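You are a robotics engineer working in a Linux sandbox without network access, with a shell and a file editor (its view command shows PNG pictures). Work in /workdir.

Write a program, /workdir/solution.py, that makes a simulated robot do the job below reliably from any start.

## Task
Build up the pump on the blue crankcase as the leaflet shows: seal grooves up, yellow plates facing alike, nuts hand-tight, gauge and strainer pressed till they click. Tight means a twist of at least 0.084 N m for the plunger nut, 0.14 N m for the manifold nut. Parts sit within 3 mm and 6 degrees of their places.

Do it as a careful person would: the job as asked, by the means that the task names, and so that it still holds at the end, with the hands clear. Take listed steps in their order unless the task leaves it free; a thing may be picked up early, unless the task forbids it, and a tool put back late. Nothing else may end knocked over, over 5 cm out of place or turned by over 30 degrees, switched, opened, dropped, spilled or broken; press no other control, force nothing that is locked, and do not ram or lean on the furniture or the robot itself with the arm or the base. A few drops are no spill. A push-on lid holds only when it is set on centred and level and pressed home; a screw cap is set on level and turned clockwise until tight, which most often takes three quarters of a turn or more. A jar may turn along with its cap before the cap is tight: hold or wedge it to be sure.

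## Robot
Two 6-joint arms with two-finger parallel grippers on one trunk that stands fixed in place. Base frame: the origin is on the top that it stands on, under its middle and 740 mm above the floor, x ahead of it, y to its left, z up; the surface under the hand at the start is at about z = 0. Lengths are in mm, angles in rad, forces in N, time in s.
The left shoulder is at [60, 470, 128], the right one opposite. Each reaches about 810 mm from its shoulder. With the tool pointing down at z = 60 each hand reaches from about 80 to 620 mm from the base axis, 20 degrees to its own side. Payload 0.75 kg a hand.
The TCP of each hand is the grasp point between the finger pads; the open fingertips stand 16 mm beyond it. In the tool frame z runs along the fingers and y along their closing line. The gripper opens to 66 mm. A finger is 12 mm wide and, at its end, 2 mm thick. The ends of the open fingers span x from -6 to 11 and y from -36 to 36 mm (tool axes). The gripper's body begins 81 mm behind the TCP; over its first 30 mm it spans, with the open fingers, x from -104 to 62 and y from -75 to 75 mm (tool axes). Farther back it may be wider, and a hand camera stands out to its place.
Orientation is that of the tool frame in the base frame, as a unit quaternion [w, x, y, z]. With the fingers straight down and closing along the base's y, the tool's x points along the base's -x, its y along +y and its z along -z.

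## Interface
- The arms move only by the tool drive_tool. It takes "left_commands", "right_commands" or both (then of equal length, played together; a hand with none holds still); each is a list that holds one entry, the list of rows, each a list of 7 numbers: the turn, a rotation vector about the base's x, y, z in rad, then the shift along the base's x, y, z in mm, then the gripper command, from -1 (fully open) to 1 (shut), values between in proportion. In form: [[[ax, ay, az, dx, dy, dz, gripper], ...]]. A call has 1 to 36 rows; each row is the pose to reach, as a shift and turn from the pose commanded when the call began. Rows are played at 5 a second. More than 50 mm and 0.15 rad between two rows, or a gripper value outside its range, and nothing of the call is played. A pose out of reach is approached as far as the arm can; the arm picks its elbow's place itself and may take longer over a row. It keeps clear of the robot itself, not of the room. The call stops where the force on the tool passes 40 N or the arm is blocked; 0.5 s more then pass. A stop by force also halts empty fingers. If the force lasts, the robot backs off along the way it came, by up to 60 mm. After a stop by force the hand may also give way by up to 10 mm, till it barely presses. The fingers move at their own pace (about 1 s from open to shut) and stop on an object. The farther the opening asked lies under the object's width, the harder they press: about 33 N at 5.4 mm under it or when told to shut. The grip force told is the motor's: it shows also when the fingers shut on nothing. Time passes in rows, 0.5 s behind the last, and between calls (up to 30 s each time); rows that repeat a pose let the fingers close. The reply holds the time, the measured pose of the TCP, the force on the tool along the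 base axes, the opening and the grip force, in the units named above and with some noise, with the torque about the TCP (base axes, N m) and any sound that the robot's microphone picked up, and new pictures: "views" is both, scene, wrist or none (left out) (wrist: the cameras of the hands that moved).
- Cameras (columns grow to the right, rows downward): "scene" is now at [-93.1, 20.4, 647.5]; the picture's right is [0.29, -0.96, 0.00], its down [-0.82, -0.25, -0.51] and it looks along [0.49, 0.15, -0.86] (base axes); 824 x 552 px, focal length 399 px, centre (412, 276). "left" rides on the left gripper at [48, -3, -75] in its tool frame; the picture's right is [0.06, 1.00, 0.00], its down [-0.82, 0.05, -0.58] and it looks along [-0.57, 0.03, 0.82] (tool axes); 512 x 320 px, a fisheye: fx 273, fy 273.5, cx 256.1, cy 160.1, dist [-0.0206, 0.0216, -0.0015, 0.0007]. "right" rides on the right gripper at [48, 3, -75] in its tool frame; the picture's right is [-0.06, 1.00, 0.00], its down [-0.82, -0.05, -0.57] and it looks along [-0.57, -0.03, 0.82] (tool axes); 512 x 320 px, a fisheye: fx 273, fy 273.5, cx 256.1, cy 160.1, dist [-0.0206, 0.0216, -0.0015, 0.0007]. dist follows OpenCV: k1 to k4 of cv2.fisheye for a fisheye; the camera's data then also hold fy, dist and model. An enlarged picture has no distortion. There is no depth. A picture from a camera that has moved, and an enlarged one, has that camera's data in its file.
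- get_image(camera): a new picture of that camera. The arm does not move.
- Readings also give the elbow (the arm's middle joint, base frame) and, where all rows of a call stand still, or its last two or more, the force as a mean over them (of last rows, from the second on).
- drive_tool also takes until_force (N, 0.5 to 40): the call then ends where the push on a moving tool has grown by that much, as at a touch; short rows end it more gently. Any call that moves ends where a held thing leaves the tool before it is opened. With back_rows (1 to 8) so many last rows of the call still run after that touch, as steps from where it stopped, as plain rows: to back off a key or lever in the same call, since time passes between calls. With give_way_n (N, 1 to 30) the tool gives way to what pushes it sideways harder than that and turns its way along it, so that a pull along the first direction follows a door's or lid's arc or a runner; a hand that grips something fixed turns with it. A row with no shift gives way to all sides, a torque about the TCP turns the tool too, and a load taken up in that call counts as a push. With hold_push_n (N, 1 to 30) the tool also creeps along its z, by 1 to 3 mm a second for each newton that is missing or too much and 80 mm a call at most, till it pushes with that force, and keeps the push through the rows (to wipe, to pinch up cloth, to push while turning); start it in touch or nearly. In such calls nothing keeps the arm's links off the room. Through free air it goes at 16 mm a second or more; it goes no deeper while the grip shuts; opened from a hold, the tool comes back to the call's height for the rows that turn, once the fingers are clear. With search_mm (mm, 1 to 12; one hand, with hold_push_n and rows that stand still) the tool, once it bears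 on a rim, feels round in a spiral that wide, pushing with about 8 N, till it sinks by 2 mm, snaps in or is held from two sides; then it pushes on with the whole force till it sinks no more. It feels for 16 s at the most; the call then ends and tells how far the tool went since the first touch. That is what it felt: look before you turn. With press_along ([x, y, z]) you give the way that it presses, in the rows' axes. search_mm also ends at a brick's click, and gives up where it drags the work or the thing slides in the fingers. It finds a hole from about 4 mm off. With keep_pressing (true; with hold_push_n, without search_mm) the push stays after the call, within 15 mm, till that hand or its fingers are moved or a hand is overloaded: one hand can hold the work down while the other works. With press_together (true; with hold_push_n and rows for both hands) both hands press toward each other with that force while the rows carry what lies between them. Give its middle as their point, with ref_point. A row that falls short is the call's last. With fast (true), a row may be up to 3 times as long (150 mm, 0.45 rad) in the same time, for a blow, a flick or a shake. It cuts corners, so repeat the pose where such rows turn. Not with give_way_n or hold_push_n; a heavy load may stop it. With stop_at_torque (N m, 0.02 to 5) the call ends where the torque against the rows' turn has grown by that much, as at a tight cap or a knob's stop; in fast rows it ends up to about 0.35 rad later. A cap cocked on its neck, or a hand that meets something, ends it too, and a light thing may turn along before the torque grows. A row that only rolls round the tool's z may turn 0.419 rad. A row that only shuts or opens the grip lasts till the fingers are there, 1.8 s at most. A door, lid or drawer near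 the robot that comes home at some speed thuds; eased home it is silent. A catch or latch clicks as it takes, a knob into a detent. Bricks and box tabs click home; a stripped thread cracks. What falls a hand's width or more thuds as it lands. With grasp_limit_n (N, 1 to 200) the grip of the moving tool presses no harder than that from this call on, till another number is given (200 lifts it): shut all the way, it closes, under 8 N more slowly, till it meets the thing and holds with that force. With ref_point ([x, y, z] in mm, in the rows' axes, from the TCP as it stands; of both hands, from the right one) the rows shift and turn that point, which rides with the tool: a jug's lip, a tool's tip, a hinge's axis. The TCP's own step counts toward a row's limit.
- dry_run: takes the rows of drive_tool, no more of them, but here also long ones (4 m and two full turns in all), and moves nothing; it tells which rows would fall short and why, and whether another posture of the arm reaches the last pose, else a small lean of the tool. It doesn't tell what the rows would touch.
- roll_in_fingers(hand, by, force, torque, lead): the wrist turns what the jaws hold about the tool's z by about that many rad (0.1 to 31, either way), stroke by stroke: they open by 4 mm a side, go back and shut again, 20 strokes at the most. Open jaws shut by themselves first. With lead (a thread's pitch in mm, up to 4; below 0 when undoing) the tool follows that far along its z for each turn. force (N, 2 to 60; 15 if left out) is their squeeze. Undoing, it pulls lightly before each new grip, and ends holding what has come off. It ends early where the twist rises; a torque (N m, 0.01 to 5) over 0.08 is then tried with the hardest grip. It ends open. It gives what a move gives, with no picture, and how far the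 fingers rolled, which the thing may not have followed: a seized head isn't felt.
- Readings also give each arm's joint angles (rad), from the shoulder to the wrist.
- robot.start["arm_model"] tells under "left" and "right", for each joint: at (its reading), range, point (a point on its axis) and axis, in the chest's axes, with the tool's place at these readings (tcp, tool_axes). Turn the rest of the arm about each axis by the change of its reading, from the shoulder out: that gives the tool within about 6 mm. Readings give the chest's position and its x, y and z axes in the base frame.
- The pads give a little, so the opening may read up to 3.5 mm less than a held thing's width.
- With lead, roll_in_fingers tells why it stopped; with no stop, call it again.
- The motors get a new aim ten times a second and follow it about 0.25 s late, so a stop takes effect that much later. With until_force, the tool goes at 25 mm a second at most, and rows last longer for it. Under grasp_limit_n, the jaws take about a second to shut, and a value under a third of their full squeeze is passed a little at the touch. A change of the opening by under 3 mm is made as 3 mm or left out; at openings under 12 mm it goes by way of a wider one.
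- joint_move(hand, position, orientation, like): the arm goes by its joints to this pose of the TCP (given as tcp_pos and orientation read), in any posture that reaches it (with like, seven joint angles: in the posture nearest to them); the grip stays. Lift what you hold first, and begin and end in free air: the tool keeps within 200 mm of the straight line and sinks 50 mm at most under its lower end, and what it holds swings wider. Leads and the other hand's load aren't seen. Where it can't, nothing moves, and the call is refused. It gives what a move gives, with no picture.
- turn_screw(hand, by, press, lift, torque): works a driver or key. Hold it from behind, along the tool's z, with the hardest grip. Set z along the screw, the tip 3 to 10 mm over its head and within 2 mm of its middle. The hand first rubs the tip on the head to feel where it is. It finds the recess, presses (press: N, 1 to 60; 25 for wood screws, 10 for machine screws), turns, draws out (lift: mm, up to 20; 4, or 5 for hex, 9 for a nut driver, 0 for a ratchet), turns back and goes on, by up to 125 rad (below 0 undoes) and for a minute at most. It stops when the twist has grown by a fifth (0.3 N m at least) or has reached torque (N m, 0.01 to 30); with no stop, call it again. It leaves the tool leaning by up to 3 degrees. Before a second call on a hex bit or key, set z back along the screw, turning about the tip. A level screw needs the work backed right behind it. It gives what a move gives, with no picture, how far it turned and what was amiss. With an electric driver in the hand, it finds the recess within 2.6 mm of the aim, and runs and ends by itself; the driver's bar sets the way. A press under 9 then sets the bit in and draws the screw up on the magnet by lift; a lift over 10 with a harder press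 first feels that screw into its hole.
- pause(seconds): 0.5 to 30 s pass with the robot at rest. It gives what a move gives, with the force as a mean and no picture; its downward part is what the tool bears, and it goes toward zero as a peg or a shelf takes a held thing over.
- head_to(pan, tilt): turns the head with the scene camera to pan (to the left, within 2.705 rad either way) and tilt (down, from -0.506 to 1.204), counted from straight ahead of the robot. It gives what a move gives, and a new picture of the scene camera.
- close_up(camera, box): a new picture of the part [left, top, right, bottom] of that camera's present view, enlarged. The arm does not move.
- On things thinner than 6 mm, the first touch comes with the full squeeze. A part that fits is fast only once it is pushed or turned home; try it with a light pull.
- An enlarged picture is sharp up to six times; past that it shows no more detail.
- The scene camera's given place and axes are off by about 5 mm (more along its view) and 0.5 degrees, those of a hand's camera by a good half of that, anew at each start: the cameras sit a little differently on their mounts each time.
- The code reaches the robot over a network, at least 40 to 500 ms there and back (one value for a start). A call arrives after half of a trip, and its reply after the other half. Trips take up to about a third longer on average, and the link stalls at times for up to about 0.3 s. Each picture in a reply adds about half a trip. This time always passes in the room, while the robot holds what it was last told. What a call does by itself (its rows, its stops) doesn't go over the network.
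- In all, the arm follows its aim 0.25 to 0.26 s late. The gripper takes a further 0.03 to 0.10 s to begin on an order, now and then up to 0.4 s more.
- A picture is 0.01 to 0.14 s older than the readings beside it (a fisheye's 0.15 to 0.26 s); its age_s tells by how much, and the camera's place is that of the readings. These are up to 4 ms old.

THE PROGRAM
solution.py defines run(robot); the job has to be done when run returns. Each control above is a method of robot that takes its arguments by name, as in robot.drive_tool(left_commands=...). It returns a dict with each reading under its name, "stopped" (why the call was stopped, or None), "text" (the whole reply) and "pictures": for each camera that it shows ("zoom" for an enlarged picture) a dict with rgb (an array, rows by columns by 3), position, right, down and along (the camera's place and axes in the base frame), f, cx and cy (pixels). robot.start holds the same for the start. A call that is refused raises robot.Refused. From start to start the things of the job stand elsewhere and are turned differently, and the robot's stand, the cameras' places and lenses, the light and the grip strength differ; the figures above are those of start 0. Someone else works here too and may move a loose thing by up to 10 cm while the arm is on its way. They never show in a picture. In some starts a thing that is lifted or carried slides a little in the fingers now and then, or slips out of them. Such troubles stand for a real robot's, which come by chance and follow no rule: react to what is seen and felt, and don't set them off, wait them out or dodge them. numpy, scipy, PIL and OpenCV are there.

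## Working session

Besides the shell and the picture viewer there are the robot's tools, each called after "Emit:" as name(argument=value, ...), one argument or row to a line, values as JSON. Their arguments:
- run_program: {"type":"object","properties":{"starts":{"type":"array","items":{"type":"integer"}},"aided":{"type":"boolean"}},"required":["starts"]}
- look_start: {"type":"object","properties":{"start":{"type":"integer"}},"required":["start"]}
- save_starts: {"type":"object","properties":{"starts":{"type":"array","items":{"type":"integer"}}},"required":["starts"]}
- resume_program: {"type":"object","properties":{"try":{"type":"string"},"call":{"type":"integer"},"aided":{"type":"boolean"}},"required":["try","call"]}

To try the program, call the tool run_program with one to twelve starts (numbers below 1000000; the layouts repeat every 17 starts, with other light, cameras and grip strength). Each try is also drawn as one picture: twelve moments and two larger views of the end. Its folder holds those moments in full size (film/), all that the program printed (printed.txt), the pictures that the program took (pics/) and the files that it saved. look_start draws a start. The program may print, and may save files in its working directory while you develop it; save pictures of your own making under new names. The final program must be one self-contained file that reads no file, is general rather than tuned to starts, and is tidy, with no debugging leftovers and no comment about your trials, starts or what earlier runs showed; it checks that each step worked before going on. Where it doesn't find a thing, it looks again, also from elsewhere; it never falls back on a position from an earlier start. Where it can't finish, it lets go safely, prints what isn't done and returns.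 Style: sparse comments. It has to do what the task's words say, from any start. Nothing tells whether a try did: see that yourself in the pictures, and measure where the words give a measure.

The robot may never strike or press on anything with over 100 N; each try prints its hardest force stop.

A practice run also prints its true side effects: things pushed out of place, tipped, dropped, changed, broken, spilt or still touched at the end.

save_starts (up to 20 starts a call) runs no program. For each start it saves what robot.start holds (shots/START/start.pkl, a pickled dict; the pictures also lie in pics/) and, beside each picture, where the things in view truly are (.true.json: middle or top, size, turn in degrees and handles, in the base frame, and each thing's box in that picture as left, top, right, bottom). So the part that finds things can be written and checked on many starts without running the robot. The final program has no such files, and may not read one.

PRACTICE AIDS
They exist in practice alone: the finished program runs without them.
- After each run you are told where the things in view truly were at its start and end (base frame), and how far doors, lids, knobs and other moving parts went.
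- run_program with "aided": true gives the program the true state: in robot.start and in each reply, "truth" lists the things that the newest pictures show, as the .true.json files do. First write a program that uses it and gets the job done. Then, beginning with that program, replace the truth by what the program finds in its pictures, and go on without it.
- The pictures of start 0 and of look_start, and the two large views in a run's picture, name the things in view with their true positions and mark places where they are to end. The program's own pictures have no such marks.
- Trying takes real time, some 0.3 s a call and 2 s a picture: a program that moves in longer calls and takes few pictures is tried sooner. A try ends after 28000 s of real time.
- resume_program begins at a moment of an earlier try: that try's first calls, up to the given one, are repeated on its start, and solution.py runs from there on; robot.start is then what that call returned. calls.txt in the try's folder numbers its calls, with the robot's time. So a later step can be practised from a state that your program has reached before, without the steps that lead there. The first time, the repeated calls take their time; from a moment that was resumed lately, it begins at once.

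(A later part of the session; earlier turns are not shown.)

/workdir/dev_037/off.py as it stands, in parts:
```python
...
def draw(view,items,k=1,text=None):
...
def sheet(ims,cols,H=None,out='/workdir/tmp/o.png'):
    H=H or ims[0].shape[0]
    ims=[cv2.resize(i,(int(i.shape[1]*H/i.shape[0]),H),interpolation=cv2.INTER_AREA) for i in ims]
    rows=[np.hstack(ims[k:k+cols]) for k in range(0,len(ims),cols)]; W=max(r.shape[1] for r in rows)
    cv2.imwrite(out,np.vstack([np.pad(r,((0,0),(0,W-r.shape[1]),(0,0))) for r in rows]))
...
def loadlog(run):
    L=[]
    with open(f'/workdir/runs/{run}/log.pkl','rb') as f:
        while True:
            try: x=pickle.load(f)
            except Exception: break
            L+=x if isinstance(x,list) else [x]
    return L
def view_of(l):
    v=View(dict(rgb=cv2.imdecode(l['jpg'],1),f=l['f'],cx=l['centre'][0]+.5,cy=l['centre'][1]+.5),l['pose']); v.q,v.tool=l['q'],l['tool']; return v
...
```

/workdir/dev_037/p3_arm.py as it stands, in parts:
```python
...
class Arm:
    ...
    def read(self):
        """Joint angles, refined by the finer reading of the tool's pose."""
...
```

Emit:
run_program(
  starts=[1,2,4,7,9,12],
)

```text
start 1: the program ran to its end; ended at 1154 s after 382 calls; force stops 0; side effects: tp head is still touched; picture: runs/038_start1/film.png
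truly, at the start (base frame, mm): oil seal middle [374.0, 410.0, 4.0], turned -12.0 degrees; ceramic plunger middle [204.0, -42.0, 15.0], turned -174.0 degrees; seal housing middle [173.0, -210.0, 6.0], turned -137.0 degrees; water seal middle [154.0, -74.0, 5.0], turned 175.0 degrees; oil seal middle [407.0, 74.0, 4.0], turned -79.0 degrees; ceramic plunger middle [357.0, 183.0, 15.0], turned -65.0 degrees; seal housing middle [328.0, -107.0, 6.0], turned 48.0 degrees; water seal middle [326.0, -171.0, 5.0], turned -33.0 degrees; oil seal middle [174.0, 299.0, 4.0], turned -171.0 degrees; ceramic plunger middle [148.0, 42.0, 15.0], turned -174.0 degrees; seal housing middle [233.0, -222.0, 6.0], turned 49.0 degrees; water seal middle [391.0, -140.0, 5.0], turned 160.0 degrees; pump manifold middle [456.0, -106.0, 26.0], turned -91.0 degrees; plunger nut middle [408.0, -11.0, 6.0], turned 164.0 degrees; plunger nut middle [189.0, 55.0, 6.0], turned 78.0 degrees; plunger nut middle [133.0, 204.0, 6.0], turned -84.0 degrees
truly, at the end (base frame, mm): oil seal middle [374.0, 410.0, 4.0], turned -12.0 degrees; ceramic plunger middle [186.0, -72.0, 8.0], turned 46.0 degrees; seal housing middle [173.0, -210.0, 6.0], turned -137.0 degrees; water seal middle [153.0, -72.0, 5.0], turned 175.0 degrees; oil seal middle [407.0, 74.0, 4.0], turned -79.0 degrees; ceramic plunger middle [357.0, 183.0, 15.0], turned -65.0 degrees; seal housing middle [328.0, -107.0, 6.0], turned 48.0 degrees; water seal middle [326.0, -171.0, 5.0], turned -33.0 degrees; oil seal middle [174.0, 299.0, 4.0], turned -171.0 degrees; ceramic plunger middle [148.0, 42.0, 15.0], turned -174.0 degrees; seal housing middle [233.0, -222.0, 6.0], turned 49.0 degrees; water seal middle [398.0, -171.0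, 5.0], turned -163.0 degrees; pump manifold middle [154.0, 81.0, 218.0], turned -115.0 degrees; plunger nut middle [404.0, -15.0, 6.0], turned 171.0 degrees; plunger nut middle [189.0, 55.0, 6.0], turned 78.0 degrees; plunger nut middle [133.0, 204.0, 6.0], turned -84.0 degrees
drop brought 1 63; down brought 3 312; OCK GUARD;

start 2: the program ran to its end; ended at 1008 s after 285 calls; force stops 0; side effects: none; picture: runs/038_start2/film.png
truly, at the start (base frame, mm): oil seal middle [203.0, 36.0, 4.0], turned 7.0 degrees; ceramic plunger middle [114.0, -59.0, 15.0], turned 96.0 degrees; seal housing middle [151.0, -126.0, 6.0], turned -88.0 degrees; water seal middle [277.0, -189.0, 5.0], turned -149.0 degrees; oil seal middle [267.0, 273.0, 4.0], turned 65.0 degrees; ceramic plunger middle [433.0, 71.0, 15.0], turned 121.0 degrees; seal housing middle [217.0, -166.0, 6.0], turned 124.0 degrees; water seal middle [382.0, 66.0, 5.0], turned -155.0 degrees; oil seal middle [234.0, 168.0, 4.0], turned -17.0 degrees; ceramic plunger middle [407.0, 1.0, 15.0], turned -152.0 degrees; seal housing middle [78.0, -347.0, 6.0], turned -24.0 degrees; water seal middle [291.0, -268.0, 5.0], turned -123.0 degrees; pump manifold middle [432.0, -282.0, 26.0], turned -67.0 degrees; plunger nut middle [172.0, 189.0, 6.0], turned 160.0 degrees; plunger nut middle [475.0, 271.0, 6.0], turned -8.0 degrees; plunger nut middle [153.0, 77.0, 6.0], turned 161.0 degrees
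truly, at the end (base frame, mm): oil seal middle [203.0, 36.0, 4.0], turned 7.0 degrees; ceramic plunger middle [114.0, -59.0, 15.0], turned 96.0 degrees; seal housing middle [151.0, -126.0, 6.0], turned -88.0 degrees; water seal middle [277.0, -189.0, 5.0], turned -149.0 degrees; oil seal middle [267.0, 273.0, 4.0], turned 65.0 degrees; ceramic plunger middle [433.0, 71.0, 15.0], turned 121.0 degrees; seal housing middle [217.0, -166.0, 6.0], turned 124.0 degrees; water seal middle [382.0, 66.0, 5.0], turned -155.0 degrees; oil seal middle [234.0, 168.0, 4.0], turned -17.0 degrees; ceramic plunger middle [407.0, 1.0, 15.0], turned -152.0 degrees; seal housing middle [78.0, -347.0, 6.0], turned -24.0 degrees; water seal middle [291.0, -268.0, 5.0], turned -123.0 degrees; pump manifold middle [166.0, -168.0, 27.0], turned 148.0 degrees; plunger nut middle [172.0, 189.0, 6.0], turned 160.0 degrees; plunger nut middle [475.0, 271.0, 6.0], turned -8.0 degrees; plunger nut middle [153.0, 77.0, 6.0], turned 161.0 degrees
drop FAILED 6 886;

start 4: the program ran to its end; ended at 1046 s after 301 calls; force stops 0; side effects: none; picture: runs/038_start4/film.png
truly, at the start (base frame, mm): oil seal middle [155.0, 216.0, 4.0], turned -134.0 degrees; ceramic plunger middle [335.0, 262.0, 15.0], turned -20.0 degrees; seal housing middle [160.0, -48.0, 6.0], turned -142.0 degrees; water seal middle [151.0, 127.0, 5.0], turned 16.0 degrees; oil seal middle [510.0, 350.0, 4.0], turned -73.0 degrees; ceramic plunger middle [177.0, 4.0, 15.0], turned 65.0 degrees; seal housing middle [462.0, -20.0, 6.0], turned -129.0 degrees; water seal middle [305.0, -162.0, 5.0], turned 149.0 degrees; oil seal middle [115.0, 73.0, 4.0], turned 92.0 degrees; ceramic plunger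 middle [359.0, 62.0, 15.0], turned -14.0 degrees; seal housing middle [343.0, -58.0, 6.0], turned -101.0 degrees; water seal middle [255.0, -163.0, 5.0], turned 152.0 degrees; pump manifold middle [370.0, -282.0, 26.0], turned 10.0 degrees; plunger nut middle [262.0, 354.0, 6.0], turned -46.0 degrees; plunger nut middle [108.0, 190.0, 6.0], turned 71.0 degrees; plunger nut middle [272.0, 208.0, 6.0], turned -76.0 degrees
truly, at the end (base frame, mm): oil seal middle [155.0, 216.0, 4.0], turned -134.0 degrees; ceramic plunger middle [335.0, 262.0, 15.0], turned -20.0 degrees; seal housing middle [160.0, -48.0, 6.0], turned -142.0 degrees; water seal middle [151.0, 127.0, 5.0], turned 16.0 degrees; oil seal middle [510.0, 350.0, 4.0], turned -73.0 degrees; ceramic plunger middle [206.0, 10.0, 8.0], turned 108.0 degrees; seal housing middle [462.0, -20.0, 6.0], turned -129.0 degrees; water seal middle [305.0, -162.0, 5.0], turned 149.0 degrees; oil seal middle [116.0, 73.0, 4.0], turned 92.0 degrees; ceramic plunger middle [359.0, 62.0, 15.0], turned -14.0 degrees; seal housing middle [343.0, -58.0, 6.0], turned -101.0 degrees; water seal middle [255.0, -163.0, 5.0], turned 152.0 degrees; pump manifold middle [159.0, -75.0, 27.0], turned -1.0 degrees; plunger nut middle [262.0, 354.0, 6.0], turned -46.0 degrees; plunger nut middle [108.0, 190.0, 6.0], turned 71.0 degrees; plunger nut middle [272.0, 208.0, 6.0], turned -76.0 degrees
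drop FAILED 6 928;

start 7: the program ran to its end; ended at 837 s after 325 calls; force stops 2, the hardest at 40 N; side effects: none; picture: runs/038_start7/film.png
truly, at the start (base frame, mm): oil seal middle [394.0, 169.0, 4.0], turned -178.0 degrees; ceramic plunger middle [477.0, 90.0, 15.0], turned -58.0 degrees; seal housing middle [205.0, -92.0, 6.0], turned -51.0 degrees; water seal middle [446.0, -49.0, 5.0], turned -154.0 degrees; oil seal middle [152.0, 194.0, 4.0], turned -29.0 degrees; ceramic plunger middle [156.0, 130.0, 15.0], turned -138.0 degrees; seal housing middle [160.0, 70.0, 6.0], turned -44.0 degrees; water seal middle [434.0, -127.0, 5.0], turned -11.0 degrees; oil seal middle [356.0, 281.0, 4.0], turned 31.0 degrees; ceramic plunger middle [480.0, 230.0, 15.0], turned 51.0 degrees; seal housing middle [149.0, -184.0, 6.0], turned -120.0 degrees; water seal middle [343.0, 73.0, 5.0], turned 99.0 degrees; pump manifold middle [291.0, -159.0, 26.0], turned -105.0 degrees; plunger nut middle [310.0, 277.0, 6.0], turned -152.0 degrees; plunger nut middle [411.0, 433.0, 6.0], turned 21.0 degrees; plunger nut middle [270.0, 284.0, 6.0], turned 1.0 degrees
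truly, at the end (base frame, mm): oil seal middle [394.0, 169.0, 4.0], turned -178.0 degrees; ceramic plunger middle [477.0, 90.0, 15.0], turned -58.0 degrees; seal housing middle [205.0, -92.0, 6.0], turned -51.0 degrees; water seal middle [446.0, -49.0, 5.0], turned -154.0 degrees; oil seal middle [152.0, 194.0, 4.0], turned -29.0 degrees; ceramic plunger middle [152.0, 128.0, 15.0], turned -141.0 degrees; seal housing middle [155.0, 69.0, 6.0], turned -44.0 degrees; water seal middle [434.0, -127.0, 5.0], turned -11.0 degrees; oil seal middle [356.0, 281.0, 4.0], turned 31.0 degrees; ceramic plunger middle [480.0, 230.0, 15.0], turned 51.0 degrees; seal housing middle [149.0, -184.0, 6.0], turned -120.0 degrees; water seal middle [343.0, 73.0, 5.0], turned 99.0 degrees; pump manifold middle [275.0, 99.0, 108.0], turned -90.0 degrees; plunger nut middle [310.0, 277.0, 6.0], turned -152.0 degrees; plunger nut middle [411.0, 433.0, 6.0], turned 21.0 degrees; plunger nut middle [270.0, 284.0, 6.0], turned 1.0 degrees
drop brought 2 190; down brought 2 301; drop placed 2 120;

start 9: the program ran to its end; ended at 1020 s after 435 calls; force stops 0; side effects: none; picture: runs/038_start9/film.png
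truly, at the start (base frame, mm): oil seal middle [412.0, 8.0, 4.0], turned -31.0 degrees; ceramic plunger middle [138.0, -41.0, 15.0], turned 97.0 degrees; seal housing middle [397.0, -98.0, 6.0], turned -57.0 degrees; water seal middle [395.0, -314.0, 5.0], turned -9.0 degrees; oil seal middle [364.0, 270.0, 4.0], turned 160.0 degrees; ceramic plunger middle [278.0, 206.0, 15.0], turned 86.0 degrees; seal housing middle [395.0, -161.0, 6.0], turned 129.0 degrees; water seal middle [3.0, -294.0, 5.0], turned 174.0 degrees; oil seal middle [88.0, 18.0, 4.0], turned 170.0 degrees; ceramic plunger middle [157.0, 168.0, 15.0], turned 122.0 degrees; seal housing middle [215.0, -226.0, 6.0], turned 175.0 degrees; water seal middle [419.0, -250.0, 5.0], turned 82.0 degrees; pump manifold middle [21.0, -182.0, 26.0], turned 52.0 degrees; plunger nut middle [179.0, -81.0, 6.0], turned 30.0 degrees; plunger nut middle [447.0, -52.0, 6.0], turned 23.0 degrees; plunger nut middle [331.0, 221.0, 6.0], turned 123.0 degrees
truly, at the end (base frame, mm): oil seal middle [412.0, 8.0, 4.0], turned -31.0 degrees; ceramic plunger middle [71.0, 65.0, 8.0], turned 145.0 degrees; seal housing middle [397.0, -98.0, 6.0], turned -57.0 degrees; water seal middle [395.0, -314.0, 5.0], turned -9.0 degrees; oil seal middle [364.0, 270.0, 4.0], turned 160.0 degrees; ceramic plunger middle [278.0, 206.0, 15.0], turned 86.0 degrees; seal housing middle [395.0, -161.0, 6.0], turned 129.0 degrees; water seal middle [3.0, -294.0, 5.0], turned 174.0 degrees; oil seal middle [88.0, 18.0, 4.0], turned 170.0 degrees; ceramic plunger middle [157.0, 168.0, 15.0], turned 122.0 degrees; seal housing middle [215.0, -226.0, 6.0], turned 175.0 degrees; water seal middle [419.0, -250.0, 5.0], turned 82.0 degrees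; pump manifold middle [275.0, -50.0, 108.0], turned -90.0 degrees; plunger nut middle [215.0, -54.0, 6.0], turned 0.0 degrees; plunger nut middle [447.0, -52.0, 6.0], turned 23.0 degrees; plunger nut middle [331.0, 221.0, 6.0], turned 123.0 degrees
drop brought 6 489; down brought 2 263; drop placed 2 92;

start 12: the program ran to its end; ended at 617 s after 264 calls; force stops 0; side effects: none; picture: runs/038_start12/film.png
truly, at the start (base frame, mm): oil seal middle [52.0, 63.0, 4.0], turned 179.0 degrees; ceramic plunger middle [340.0, 306.0, 15.0], turned -173.0 degrees; seal housing middle [265.0, -130.0, 6.0], turned 19.0 degrees; water seal middle [357.0, 72.0, 5.0], turned 5.0 degrees; oil seal middle [66.0, 251.0, 4.0], turned -139.0 degrees; ceramic plunger middle [146.0, 139.0, 15.0], turned 44.0 degrees; seal housing middle [96.0, 49.0, 6.0], turned 172.0 degrees; water seal middle [152.0, -29.0, 5.0], turned 81.0 degrees; oil seal middle [383.0, 395.0, 4.0], turned 37.0 degrees; ceramic plunger middle [443.0, 59.0, 15.0], turned -77.0 degrees; seal housing middle [386.0, 4.0, 6.0], turned -107.0 degrees; water seal middle [440.0, -12.0, 5.0], turned -179.0 degrees; pump manifold middle [379.0, -208.0, 26.0], turned 68.0 degrees; plunger nut middle [359.0, 198.0, 6.0], turned 92.0 degrees; plunger nut middle [415.0, 134.0, 6.0], turned -144.0 degrees; plunger nut middle [494.0, 107.0, 6.0], turned -168.0 degrees
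truly, at the end (base frame, mm): oil seal middle [52.0, 63.0, 4.0], turned 179.0 degrees; ceramic plunger middle [340.0, 306.0, 15.0], turned -173.0 degrees; seal housing middle [265.0, -130.0, 6.0], turned 19.0 degrees; water seal middle [357.0, 72.0, 5.0], turned 5.0 degrees; oil seal middle [66.0, 251.0, 4.0], turned -139.0 degrees; ceramic plunger middle [146.0, 139.0, 15.0], turned 44.0 degrees; seal housing middle [96.0, 49.0, 6.0], turned 172.0 degrees; water seal middle [147.0, -31.0, 5.0], turned 80.0 degrees; oil seal middle [383.0, 395.0, 4.0], turned 37.0 degrees; ceramic plunger middle [443.0, 59.0, 15.0], turned -77.0 degrees; seal housing middle [386.0, 4.0, 6.0], turned -107.0 degrees; water seal middle [440.0, -12.0, 5.0], turned -179.0 degrees; pump manifold middle [275.0, 50.0, 108.0], turned -90.0 degrees; plunger nut middle [359.0, 198.0, 6.0], turned 92.0 degrees; plunger nut middle [415.0, 134.0, 6.0], turned -144.0 degrees; plunger nut middle [494.0, 107.0, 6.0], turned -168.0 degrees
drop brought 2 141; side brought 1 152; drop placed 3 139;
```

```bash
cd /workdir; for s in 1 2 4 7 9 12; do echo "== $s"; grep -E "^(SEARCH|TROUBLE|RESULT|INJECTED|PLAN|DONE|  see|  STOPPED)" runs/038_start$s/say.txt | cut -c1-170; done
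```

```text
== 1
PLAN pump manifold [ 450.74 -105.86   26.08] -> 0 right lean 0.4 merit 13.496 bold 0 t 117.3 [wall 80 cpu 13]
  see pump manifold [ 447.76 -106.4    -3.01] moved [-2.99 -0.54 -3.08] 0.995
  see pump manifold [ 447.72 -106.15   -3.06] moved [-0.03  0.25 -0.05] 0.986
INJECTED drop at [303.4    9.73 234.81]
TROUBLE the right arm was stopped: the held thing left the tool 144.0 [wall 92 cpu 14]
SEARCH [303.84  15.75   0.  ] [('pump manifold', 393.0, -50.0, 1, np.float64(1.0))] [40] lacking 0 152.1
PLAN pump manifold [393.31 -49.87  25.91] -> 0 right lean 0.4 merit 13.496 bold 0 t 152.1 [wall 100 cpu 18]
  see pump manifold [390.44 -50.36  -1.82] moved [-2.88 -0.49 -1.74] 0.996
  see pump manifold [390.05 -49.95  -2.03] moved [-0.39  0.41 -0.21] 0.987
RESULT drop brought 1 63 ['the held thing left the tool']
PLAN pump manifold [389.58 -49.27  23.97] -> [159.79 -98.48  14.88] right lean 0.2 merit 10.054 bold 0 t 197.0 [wall 137 cpu 20]
  see pump manifold [390.15 -50.33  -1.57] moved [ 0.47 -1.37  0.46] 0.985
  see pump manifold [390.12 -49.92  -1.61] moved [-0.03  0.41 -0.04] 0.995
SEARCH [159.79 -98.48   0.  ] [('pump manifold', 160.0, -129.0, 1, np.float64(0.7))] [52] lacking 0 279.0
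PLAN pump manifold [ 159.74 -129.2    19.46] -> [ 321.91 -209.81   22.93] right lean -0.2 merit 14.848 bold 0 t 279.0 [wall 213 cpu 30]
  see pump manifold [ 157.02 -128.25    0.53] moved [-2.72  0.97  0.07] 0.926
  see pump manifold [ 156.31 -128.7     0.34] moved [-0.7  -0.45 -0.19] 0.891
SEARCH [ 321.91 -209.81    0.  ] [('pump manifold', 335.0, -242.0, 1, np.float64(0.92))] [38] lacking 0 332.5
PLAN pump manifold [ 334.79 -242.24   26.35] -> [159.79 -98.48  14.88] right lean -0.2 merit 12.836 bold 0 t 332.5 [wall 249 cpu 36]
  see pump manifold [ 332.23 -242.68   -1.57] moved [-2.59 -0.41 -1.92] 0.979
  see pump manifold [ 331.86 -242.73   -1.5 ] moved [-0.36 -0.05  0.07] 0.963
SEARCH [159.79 -98.48   0.  ] [('pump manifold', 157.0, -136.0, 1, np.float64(0.63))] [52] lacking 0 382.9
PLAN pump manifold [ 157.32 -135.65   18.85] -> [135.63 -92.93  22.93] right lean 0 merit 12.491 bold 0 t 382.9 [wall 290 cpu 44]
  see pump manifold [ 154.19 -134.06    1.2 ] moved [-3.13  1.59  1.35] 0.895
  see pump manifold [ 154.16 -133.91    1.3 ] moved [-0.03  0.15  0.1 ] 0.852
SEARCH [135.63 -92.93   0.  ] [('pump manifold', 126.0, -121.0, 1, np.float64(0.91))] [40] lacking 0 447.4
PLAN pump manifold [ 125.83 -120.78   26.36] -> 0 right lean 0.4 merit 13.496 bold 0 t 447.4 [wall 344 cpu 50]
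  see pump manifold [  73.3  -124.25    0.83] moved [-52.54  -3.46   0.46] 0.467
TROUBLE the pump manifold is not where it was 462.3 [wall 354 cpu 52]
SEARCH [ 118.02 -120.08    0.  ] [('pump manifold', 68.0, -121.0, 1, np.float64(0.96))] [40] lacking 0 475.7
PLAN pump manifold [  68.23 -120.73   26.37] -> 0 right lean 0.4 merit 13.496 bold 0 t 475.7 [wall 368 cpu 55]
  see pump manifold [  66.64 -119.81    1.38] moved [-1.59  0.93  1.  ] 0.981
  see pump manifold [  66.34 -119.65    1.34] moved [-0.29  0.16 -0.03] 0.978
RESULT down brought 3 312 ['ok', 'ok', 'manifold is not where it was']
PLAN pump manifold [  66.71 -118.11   27.34] -> 0 right lean -0.4 merit 10.567 bold 0 t 532.7 [wall 403 cpu 58]
  see pump manifold [  66.98 -118.42    1.3 ] moved [ 0.44 -0.6  -0.05] 0.999
  see pump manifold [  66.51 -118.31    1.21] moved [-0.47  0.11 -0.09] 0.977
INJECTED drop at [219.8   49.87 218.56]
TROUBLE the right arm was stopped: the held thing left the tool 564.6 [wall 426 cpu 60]
SEARCH [220.34  55.88   0.  ] [] [] lacking 1 819.1
TROUBLE no pump manifold was found 819.1 [wall 630 cpu 135]
SEARCH [269.98  50.55   0.  ] [('pump manifold', 171.0, -106.0, 1, np.float64(0.51))] [52] lacking 0 1107.0
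PLAN pump manifold [ 170.88 -105.55   19.67] -> [147.07  89.37  22.93] left lean -0.2 merit 6.2 bold 0 t 1107.0 [wall 873 cpu 244]
  see pump manifold [ 169.68 -108.72    3.77] moved [-1.21 -3.19  3.09] 0.636
  see pump manifold [ 169.79 -108.87    3.87] moved [ 0.11 -0.15  0.11] 0.567
== 2
PLAN pump manifold [ 433.44 -280.05   26.03] -> 0 right lean 0.2 merit 15.441 bold 0 t 121.8 [wall 82 cpu 15]
  see pump manifold [ 455.97 -280.65    0.14] moved [22.52 -0.6   0.11] 0.062
TROUBLE the pump manifold is not where it was 132.8 [wall 89 cpu 17]
SEARCH [ 428.8 -277.3    0. ] [('pump manifold', 519.0, -285.0, 1, np.float64(0.89))] [40] lacking 0 144.6
PLAN pump manifold [ 518.99 -285.08   25.98] -> 0 right lean 0.2 merit 15.441 bold 0 t 144.6 [wall 98 cpu 20]
  see pump manifold [ 518.97 -284.19    0.16] moved [-0.03  0.89  0.18] 0.984
  see pump manifold [ 519.17 -284.34    0.1 ] moved [ 0.2  -0.15 -0.06] 0.97
INJECTED drop at [ 479.03 -198.7   232.13]
TROUBLE the right arm was stopped: the held thing left the tool 172.8 [wall 114 cpu 22]
SEARCH [ 477.99 -196.51    0.  ] [('pump manifold', 419.0, -326.0, 1, np.float64(0.7))] [52] lacking 0 181.5
PLAN pump manifold [ 418.67 -325.55   19.69] -> [ 165.63 -167.93   22.93] right lean -0.2 merit 11.585 bold 0 t 181.5 [wall 127 cpu 28]
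  see pump manifold [ 418.59 -325.09    0.71] moved [-0.09  0.51  0.02] 0.875
  see pump manifold [ 418.56 -325.33    0.76] moved [-0.03 -0.24  0.05] 0.892
SEARCH [ 165.63 -167.93    0.  ] [] [] lacking 1 476.8
TROUBLE no pump manifold was found 476.8 [wall 376 cpu 104]
SEARCH [276.5    2.58   0.  ] [] [] lacking 1 729.3
TROUBLE no pump manifold was found 729.3 [wall 572 cpu 179]
SEARCH [276.5    2.58   0.  ] [] [] lacking 1 1007.5
TROUBLE no pump manifold was found 1007.5 [wall 809 cpu 273]
RESULT drop FAILED 6 886 ['manifold is not where it was', 'the held thing left the tool', 'ok', 'no pump manifold was found', 'no pump manifold was found', 'no pump manif
== 4
PLAN pump manifold [ 378.33 -277.85   26.35] -> 0 right lean -0.4 merit 12.623 bold 0 t 117.8 [wall 91 cpu 14]
  see pump manifold [ 395.37 -281.78    2.39] moved [17.01 -3.91  2.05] 0.102
TROUBLE the pump manifold is not where it was 125.2 [wall 95 cpu 15]
SEARCH [ 376.67 -279.9     0.  ] [('pump manifold', 435.0, -236.0, 1, np.float64(1.0))] [40] lacking 0 134.0
PLAN pump manifold [ 434.8  -236.46   26.3 ] -> 0 right lean -0.4 merit 12.1 bold 0 t 134.0 [wall 104 cpu 19]
  see pump manifold [ 435.24 -236.      0.88] moved [0.4  0.46 0.58] 0.962
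  see pump manifold [ 434.96 -235.84    0.73] moved [-0.28  0.16 -0.14] 0.97
INJECTED drop at [215.29  49.53 245.26]
TROUBLE the right arm was stopped: the held thing left the tool 169.1 [wall 122 cpu 20]
SEARCH [215.57  54.3    0.  ] [('pump manifold', 134.0, 81.0, 1, np.float64(0.67))] [52] lacking 0 181.5
PLAN pump manifold [134.29  81.14  19.99] -> [165.   -73.75  22.93] right lean 0.2 merit 10.893 bold 0 t 181.5 [wall 139 cpu 27]
  see pump manifold [132.11  80.79   9.45] moved [-2.2  -0.34  8.46] 0.914
  see pump manifold [132.41  80.56   9.11] moved [ 0.3  -0.23 -0.35] 0.86
SEARCH [165.   -73.75   0.  ] [] [] lacking 1 510.1
TROUBLE no pump manifold was found 510.1 [wall 423 cpu 106]
SEARCH [285.68  54.72   0.  ] [] [] lacking 1 763.4
TROUBLE no pump manifold was found 763.4 [wall 635 cpu 182]
SEARCH [285.68  54.72   0.  ] [] [] lacking 1 1045.8
TROUBLE no pump manifold was found 1045.8 [wall 884 cpu 287]
RESULT drop FAILED 6 928 ['manifold is not where it was', 'the held thing left the tool', 'ok', 'no pump manifold was found', 'no pump manifold was found', 'no pump manif
== 7
PLAN pump manifold [ 284.32 -154.11   25.94] -> [150. -45.   0.] right lean 0 merit 15.868 bold 0 t 157.1 [wall 101 cpu 16]
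  see pump manifold [ 284.94 -154.89    0.75] moved [ 0.61 -0.77  0.81] 0.973
  see pump manifold [ 284.74 -155.07    0.65] moved [-0.2  -0.18 -0.1 ] 0.973
INJECTED drop at [181.38 -54.87 140.48]
TROUBLE the right arm was stopped: the held thing left the tool 194.0 [wall 118 cpu 18]
SEARCH [180.72 -55.52   0.  ] [('pump manifold', 162.0, -30.0, 1, np.float64(0.8))] [52] lacking 0 204.5
PLAN pump manifold [161.63 -29.89  19.42] -> [119.81 -36.91  22.93] right lean 0.2 merit 9.821 bold 0 t 204.5 [wall 143 cpu 30]
  see pump manifold [158.7  -30.82  -0.16] moved [-2.94 -0.91 -0.58] 0.683
  see pump manifold [159.51 -31.1    0.5 ] moved [ 0.81 -0.28  0.66] 0.62
SEARCH [119.81 -36.91   0.  ] [('pump manifold', 150.0, -42.0, 1, np.float64(0.9))] [40] lacking 0 296.6
PLAN pump manifold [149.62 -42.08  26.09] -> 0 left lean 0 merit 14.867 bold 0 t 296.6 [wall 214 cpu 38]
  see pump manifold [148.35 -41.3    0.59] moved [-1.28  0.79  0.49] 0.975
  see pump manifold [148.43 -41.7    0.32] moved [ 0.08 -0.4  -0.26] 0.947
RESULT drop brought 2 190 ['the held thing left the tool', 'ok']
PLAN pump manifold [148.37 -42.34  26.32] -> [ 83.48 -54.79  14.88] right lean 0 merit 15.935 bold 0 t 377.5 [wall 269 cpu 41]
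  see pump manifold [150.04 -44.36  -0.8 ] moved [ 1.69 -1.66 -1.13] 0.975
  see pump manifold [150.2  -44.47  -0.64] moved [ 0.17 -0.11  0.16] 0.969
  STOPPED 154 drive_tool stopped in row 10 (right hand): the force on the tool passed its limit at 40 N (the readings are from after the stop); the commanded pose is now 
SEARCH [ 83.48 -54.79   0.  ] [('pump manifold', 109.0, -47.0, 1, np.float64(0.68))] [52] lacking 0 441.9
PLAN pump manifold [109.05 -46.62  19.34] -> [119.81 -36.91  22.93] right lean 0.2 merit 3.633 bold 0 t 441.9 [wall 319 cpu 47]
  see pump manifold [109.3  -48.14  -1.15] moved [ 0.23 -1.52 -1.48] 0.872
  see pump manifold [109.86 -49.1   -1.2 ] moved [ 0.56 -0.96 -0.06] 0.831
SEARCH [119.81 -36.91   0.  ] [('pump manifold', 148.0, -42.0, 1, np.float64(0.81))] [38] lacking 0 511.3
PLAN pump manifold [147.87 -41.55  26.15] -> [ 83.48 -54.79  14.88] right lean 0 merit 15.935 bold 0 t 511.3 [wall 378 cpu 53]
  see pump manifold [148.63 -43.15  -0.71] moved [ 0.74 -1.59 -0.85] 0.966
  see pump manifold [148.64 -43.24  -0.78] moved [ 0.01 -0.08 -0.07] 0.966
  STOPPED 207 drive_tool stopped in row 9 (right hand): the force on the tool passed its limit at 40 N (the readings are from after the stop); the commanded pose is now t
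SEARCH [ 83.48 -54.79   0.  ] [('pump manifold', 117.0, -48.0, 1, np.float64(0.74))] [52] lacking 0 570.4
PLAN pump manifold [116.85 -47.59  19.39] -> [119.81 -36.91  22.93] right lean 0.2 merit 5.047 bold 0 t 570.4 [wall 418 cpu 58]
  see pump manifold [117.76 -50.57  -1.02] moved [ 0.89 -2.98 -1.41] 0.847
  see pump manifold [117.82 -50.73  -0.96] moved [ 0.06 -0.16  0.06] 0.805
SEARCH [119.81 -36.91   0.  ] [('pump manifold', 149.0, -43.0, 1, np.float64(0.9))] [40] lacking 0 636.7
PLAN pump manifold [149.32 -43.02  26.06] -> 0 left lean 0 merit 14.834 bold 0 t 636.7 [wall 468 cpu 64]
  see pump manifold [148.26 -42.51   0.46] moved [-1.06  0.52  0.4 ] 0.969
  see pump manifold [148.01 -42.27   0.49] moved [-0.25  0.24  0.03] 0.95
RESULT down brought 2 301 ['ok', 'ok']
PLAN pump manifold [148.34 -42.38  26.49] -> 0 left lean -0.2 merit 12.739 bold 0 t 708.6 [wall 526 cpu 66]
  see pump manifold [147.87 -42.36   0.32] moved [-0.52  0.04 -0.17] 0.976
  see pump manifold [147.8  -42.33   0.46] moved [-0.08  0.03  0.14] 0.945
INJECTED drop at [187.8   82.24 219.07]
TROUBLE the left arm was stopped: the held thing left the tool 744.0 [wall 549 cpu 68]
SEARCH [187.2   86.26   0.  ] [('pump manifold', 180.0, 86.0, 1, np.float64(0.87))] [40] lacking 0 752.9
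PLAN pump manifold [179.91  86.31  26.2 ] -> 0 left lean 0.4 merit 6.4 bold 0 t 752.9 [wall 559 cpu 72]
  see pump manifold [179.68  86.92   0.55] moved [-0.24  0.61  0.35] 0.953
  see pump manifold [179.7   86.97   0.42] moved [ 0.02  0.06 -0.13] 0.977
DONE pump manifold 0 high 0.913 t 829.1 [wall 624 cpu 73]
RESULT drop placed 2 120 ['the held thing left the tool', 'ok']
== 9
PLAN pump manifold [  19.03 -181.33   26.28] -> 0 right lean 0 merit 17.504 bold 0 t 123.4 [wall 94 cpu 14]
  see pump manifold [  19.73 -182.36    0.71] moved [ 0.69 -1.02  0.43] 0.978
  see pump manifold [  19.55 -182.25    0.72] moved [-0.18  0.11  0.  ] 0.982
INJECTED drop at [ 232.2  -100.2   222.28]
TROUBLE the right arm was stopped: the held thing left the tool 161.2 [wall 110 cpu 16]
SEARCH [ 232.59 -100.99    0.  ] [('pump manifold', 153.0, -117.0, 1, np.float64(0.74))] [52] lacking 0 171.1
PLAN pump manifold [ 153.02 -116.59   19.15] -> [135.63 -92.93  22.93] right lean 0 merit 14.342 bold 0 t 171.1 [wall 122 cpu 23]
  see pump manifold [ 152.9  -115.87    0.77] moved [-0.14  0.73  0.62] 0.938
  see pump manifold [ 152.81 -115.99    0.66] moved [-0.09 -0.12 -0.1 ] 0.863
SEARCH [135.63 -92.93   0.  ] [('pump manifold', 142.0, -70.0, 1, np.float64(0.51))] [52] lacking 0 315.1
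PLAN pump manifold [142.28 -69.53  19.3 ] -> [157.1  -97.9   22.93] right lean 0 merit 9.865 bold 0 t 315.1 [wall 257 cpu 61]
  see pump manifold [141.33 -69.57   4.74] moved [-0.96 -0.05  4.44] 0.577
  see pump manifold [140.04 -69.95  10.05] moved [-1.29 -0.37  5.3 ] 0.577
SEARCH [157.1 -97.9   0. ] [('pump manifold', 160.0, -88.0, 1, np.float64(0.84))] [52] lacking 0 397.6
PLAN pump manifold [160.13 -88.3   19.42] -> [157.1  -97.9   22.93] right lean 0 merit 15.624 bold 0 t 397.6 [wall 334 cpu 72]
  see pump manifold [159.35 -87.47   1.19] moved [-0.79  0.81  0.77] 0.917
  see pump manifold [159.11 -87.42   1.06] moved [-0.24  0.05 -0.13] 0.906
SEARCH [157.1 -97.9   0. ] [('pump manifold', 161.0, -85.0, 1, np.float64(0.86))] [52] lacking 0 460.1
PLAN pump manifold [161.21 -85.2   19.4 ] -> [157.1  -97.9   22.93] right lean 0 merit 15.624 bold 0 t 460.1 [wall 392 cpu 81]
  see pump manifold [160.53 -84.48   1.06] moved [-0.69  0.72  0.66] 0.916
  see pump manifold [160.38 -84.49   1.17] moved [-0.15 -0.02  0.11] 0.904
SEARCH [157.1 -97.9   0. ] [('pump manifold', 165.0, -85.0, 1, np.float64(0.85))] [52] lacking 0 518.1
PLAN pump manifold [164.95 -85.46  19.35] -> [157.1  -97.9   22.93] right lean 0 merit 15.624 bold 0 t 518.1 [wall 432 cpu 89]
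  see pump manifold [163.98 -84.47   0.99] moved [-0.98  0.98  0.64] 0.913
  see pump manifold [164.14 -84.42   1.07] moved [0.16 0.05 0.08] 0.909
SEARCH [157.1 -97.9   0. ] [('pump manifold', 139.0, -117.0, 1, np.float64(0.97))] [40] lacking 0 577.4
PLAN pump manifold [ 139.21 -117.45   26.47] -> 0 right lean 0 merit 17.535 bold 0 t 577.4 [wall 484 cpu 94]
  see pump manifold [ 139.69 -117.96    0.71] moved [ 0.46 -0.51  0.24] 0.958
  see pump manifold [ 139.65 -118.1     0.33] moved [-0.03 -0.14 -0.38] 0.98
RESULT drop brought 6 489 ['the held thing left the tool', 'ok', 'ok', 'ok', 'ok', 'ok']
PLAN pump manifold [ 139.9  -117.4    26.32] -> [146.74 -93.26  14.88] right lean 0 merit 11.448 bold 0 t 634.4 [wall 534 cpu 97]
  see pump manifold [ 139.64 -117.49    1.25] moved [-0.21 -0.45  0.92] 0.974
  see pump manifold [ 139.84 -117.28    0.62] moved [ 0.19  0.2  -0.63] 0.975
SEARCH [146.74 -93.26   0.  ] [('pump manifold', 126.0, -113.0, 1, np.float64(0.82))] [52] lacking 0 681.8
PLAN pump manifold [ 125.51 -113.4    19.5 ] -> [157.1  -97.9   22.93] right lean 0 merit 15.624 bold 0 t 681.8 [wall 576 cpu 104]
  see pump manifold [ 124.69 -112.88    0.7 ] moved [-0.83  0.52  0.21] 0.939
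  see pump manifold [ 124.62 -113.05    0.67] moved [-0.07 -0.17 -0.03] 0.879
SEARCH [157.1 -97.9   0. ] [('pump manifold', 137.0, -118.0, 1, np.float64(0.84))] [38] lacking 0 740.2
PLAN pump manifold [ 137.2  -117.94   26.61] -> [146.74 -93.26  14.88] right lean 0 merit 16.432 bold 0 t 740.2 [wall 627 cpu 110]
  see pump manifold [ 137.46 -118.55    0.88] moved [ 0.25 -0.62  0.27] 0.979
  see pump manifold [ 137.43 -118.48    0.76] moved [-0.03  0.07 -0.12] 0.96
SEARCH [146.74 -93.26   0.  ] [('pump manifold', 120.0, -117.0, 1, np.float64(0.84))] [52] lacking 0 799.5
PLAN pump manifold [ 119.89 -117.38   19.6 ] -> [157.1  -97.9   22.93] right lean 0 merit 15.624 bold 0 t 799.5 [wall 686 cpu 120]
  see pump manifold [ 119.21 -116.99    0.76] moved [-0.69  0.37  0.17] 0.924
  see pump manifold [ 119.5  -117.36    0.76] moved [ 0.29 -0.37  0.  ] 0.823
SEARCH [157.1 -97.9   0. ] [('pump manifold', 137.0, -116.0, 1, np.float64(0.97))] [40] lacking 0 859.4
PLAN pump manifold [ 136.75 -116.13   26.43] -> 0 right lean 0 merit 17.51 bold 0 t 859.4 [wall 734 cpu 126]
  see pump manifold [ 137.21 -116.54    0.7 ] moved [ 0.45 -0.41  0.27] 0.971
  see pump manifold [ 136.94 -116.9     0.61] moved [-0.27 -0.36 -0.09] 0.97
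RESULT down brought 2 263 ['ok', 'ok']
PLAN pump manifold [ 136.55 -115.86   26.61] -> 0 right lean 0.2 merit 13.183 bold 0 t 920.8 [wall 773 cpu 130]
  see pump manifold [ 136.43 -115.15    0.75] moved [-0.01  0.54  0.14] 0.99
  see pump manifold [ 136.46 -115.32    0.63] moved [ 0.03 -0.17 -0.12] 0.982
INJECTED drop at [151.06 -95.03 206.06]
TROUBLE the right arm was stopped: the held thing left the tool 941.0 [wall 792 cpu 132]
SEARCH [152.1  -95.99   0.  ] [('pump manifold', 141.0, -101.0, 1, np.float64(0.97))] [40] lacking 0 950.3
PLAN pump manifold [ 140.53 -100.58   26.47] -> 0 right lean 0 merit 17.6 bold 0 t 950.3 [wall 806 cpu 138]
  see pump manifold [ 140.73 -101.36    0.73] moved [ 0.19 -0.78  0.27] 0.966
  see pump manifold [ 140.94 -101.22    0.68] moved [ 0.21  0.14 -0.06] 0.962
DONE pump manifold 0 high 0.173 t 1013.0 [wall 863 cpu 141]
RESULT drop placed 2 92 ['the held thing left the tool', 'ok']
== 12
PLAN pump manifold [ 384.21 -210.24   26.09] -> 0 right lean -0.4 merit 12.519 bold 0 t 129.1 [wall 89 cpu 13]
  see pump manifold [ 384.21 -210.55    1.01] moved [-0.02 -0.32  0.92] 0.975
  see pump manifold [ 384.06 -210.76    0.98] moved [-0.15 -0.21 -0.03] 0.968
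INJECTED drop at [ 359.86 -130.75  248.8 ]
TROUBLE the right arm was stopped: the held thing left the tool 154.9 [wall 100 cpu 15]
SEARCH [ 360.66 -133.4     0.  ] [('pump manifold', 389.0, -111.0, 1, np.float64(0.66))] [52] lacking 0 163.0
PLAN pump manifold [ 388.71 -110.72   19.37] -> [ 162.07 -104.37   22.93] right lean 0 merit 15.329 bold 0 t 163.0 [wall 113 cpu 22]
  see pump manifold [ 389.72 -109.85    1.8 ] moved [0.99 0.88 1.43] 0.919
  see pump manifold [ 389.43 -110.08    1.45] moved [-0.29 -0.23 -0.35] 0.862
SEARCH [ 162.07 -104.37    0.  ] [('pump manifold', 134.0, -115.0, 1, np.float64(0.78))] [40] lacking 0 239.9
PLAN pump manifold [ 133.83 -114.86   26.27] -> 0 right lean 0.4 merit 13.243 bold 0 t 239.9 [wall 174 cpu 27]
  see pump manifold [ 134.69 -115.59   -0.57] moved [ 0.85 -0.72 -0.84] 0.994
  see pump manifold [ 134.84 -115.45   -0.72] moved [ 0.15  0.14 -0.15] 0.964
RESULT drop brought 2 141 ['the held thing left the tool', 'ok']
PLAN pump manifold [ 135.02 -113.     25.28] -> [161.74 -93.26  14.88] right lean 0 merit 14.275 bold 0 t 291.9 [wall 217 cpu 29]
  see pump manifold [ 134.89 -113.56   -0.72] moved [-0.1  -0.84  0.  ] 0.979
  see pump manifold [ 135.06 -113.57   -0.65] moved [ 0.17 -0.01  0.07] 0.969
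SEARCH [161.74 -93.26   0.  ] [('pump manifold', 138.0, -113.0, 1, np.float64(0.8))] [52] lacking 0 342.5
PLAN pump manifold [ 138.11 -113.35   19.02] -> [ 162.07 -104.37   22.93] right lean 0 merit 16.576 bold 0 t 342.5 [wall 259 cpu 35]
  see pump manifold [ 137.93 -113.54    0.19] moved [-0.18 -0.2   0.17] 0.925
  see pump manifold [ 138.13 -113.58   -0.09] moved [ 0.2  -0.05 -0.28] 0.866
SEARCH [ 162.07 -104.37    0.  ] [('pump manifold', 133.0, -115.0, 1, np.float64(0.77))] [40] lacking 0 407.7
PLAN pump manifold [ 133.32 -114.58   26.27] -> 0 right lean 0.4 merit 11.26 bold 0 t 407.7 [wall 308 cpu 40]
  see pump manifold [ 133.89 -116.22   -0.78] moved [ 0.56 -1.63 -1.05] 0.96
  see pump manifold [ 133.89 -115.9    -0.63] moved [-0.    0.32  0.15] 0.955
RESULT side brought 1 152 ['ok']
PLAN pump manifold [ 134.58 -115.25   25.37] -> 0 left lean 0.2 merit 8.73 bold 0 t 470.9 [wall 366 cpu 42]
  see pump manifold [ 135.65 -113.92   -0.35] moved [1.01 1.36 0.28] 0.983
  see pump manifold [ 135.93 -114.06   -0.47] moved [ 0.27 -0.14 -0.12] 0.969
INJECTED drop at [200.85  37.74 221.08]
TROUBLE the left arm was stopped: the held thing left the tool 517.3 [wall 398 cpu 44]
SEARCH [201.38  41.87   0.  ] [('pump manifold', 196.0, 27.0, 1, np.float64(0.89))] [40] lacking 0 531.5
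PLAN pump manifold [196.22  27.    26.17] -> [ 135. -120.    0.] right lean 0.6 merit 4.051 bold 0 t 531.5 [wall 411 cpu 50]
  see pump manifold [197.64  26.32  -0.27] moved [ 1.41 -0.68 -0.44] 0.953
TROUBLE there is no room to grip the pump manifold 545.1 [wall 415 cpu 50]
PLAN pump manifold [197.65  26.37  25.73] -> 0 left lean -0.2 merit 2.553 bold 3 t 548.9 [wall 418 cpu 51]
  see pump manifold [196.97  26.57   0.16] moved [-0.67  0.25  0.43] 0.975
  see pump manifold [196.9   26.45   0.2 ] moved [-0.08 -0.12  0.04] 0.965
DONE pump manifold 0 high 0.487 t 610.3 [wall 467 cpu 53]
RESULT drop placed 3 139 ['the held thing left the tool', 'om to grip the pump manifold', 'ok']
```

```bash
cd /workdir; cat tmp/v.py; grep -n "#" runs/038_start2/say.txt | tail -32 | tr '\n' ' '; ls runs/038_start2/ runs/038_start2/film | head -40
```

```text
# usage: v.py cols height run:idx,idx,... [run:tag=see/kind=strainer/max]
exec(open('/workdir/dev/off.py').read())
cols,H=int(sys.argv[1]),int(sys.argv[2]); ims=[]
K={k.name:k for k in KINDS}
for a in sys.argv[3:]:
    run,sel=a.split(':'); L=loadlog(run)
    if '=' in sel:
        c=dict(x.split('=') for x in sel.split('/')); n=int(c.pop('n',99)); sk=int(c.pop('skip',0))
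        idx=[i for i,l in enumerate(L) if all(v in str(l.get(k)) for k,v in c.items())][sk:sk+n]
    else: idx=[int(x) for x in sel.split(',')]
    for i in idx:
        l=L[i]; v=view_of(l); items=[]
        if 'kind' in l and not os.environ.get('RAW'): items=[(K[l['kind']].shape,l['fit'],(0,0,255))]
        if l['tag']=='pump':
            sh=crankcase_shape()
            for s in l['filled']: sh.join(SEATS[s].kind.shape,(0,SEATS[s].y,SEATS[s].z),edges=s==15)
            items=[(sh,l['fit'],(0,0,255))]
        if l['tag']=='note': items=[(K[n].shape,p,(0,0,255)) for n,p,m in l['parts']]
        ims.append(draw(v,items,1,'%s #%d %s %.2f'%(run[4:].replace('start','s'),i,l['tag'],l.get('share',0))))
sheet(ims,cols,H)
1:      #9 wide 2:      #10 pump 3:      #11 pump 4:      #12 pump 5:      #13 pump 6:      #14 pump 7:      #15 pump 8:      #16 pump 9:      #17 pump 11:      #18 pump 12:      #19 pump 13:      #20 pump 14:      #21 pump 15:      #22 pump 16:      #23 pump 17:      #24 pump 18:      #25 pump 20:      #26 wide 24:      #27 see 27:      #29 wide 30:      #30 see 32:      #31 see 40:      #33 wide 43:      #34 see 45:      #35 see 50:      #36 held 58:      #65 wide 61:      #94 wide 64:      #123 wide runs/038_start2/:
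calls.txt
film
film.png
log.pkl
pics
printed.txt
say.txt
solution.py

runs/038_start2/film:
00_0s.png
01_18s.png
02_60s.png
03_111s.png
04_156s.png
05_224s.png
06_371s.png
07_509s.png
08_682s.png
09_768s.png
10_910s.png
11_1008s.png
```

```bash
cd /workdir; cat > tmp/m5.py <<'EOF'
exec(open('/workdir/dev/off.py').read())
ims=[]
for run in sys.argv[1:]:
    L=loadlog(run)
    for i,l in enumerate(L):
        if l['tag']=='see': 
            v=view_of(l); ims.append(draw(v,[],1,run[9:]+':%d %.2f'%(i,l['share'])))
print(len(ims)); sheet(ims[::2],5,260)
EOF
python tmp/m5.py 038_start2 038_start4 038_start9 038_start1
```

```text
57
```

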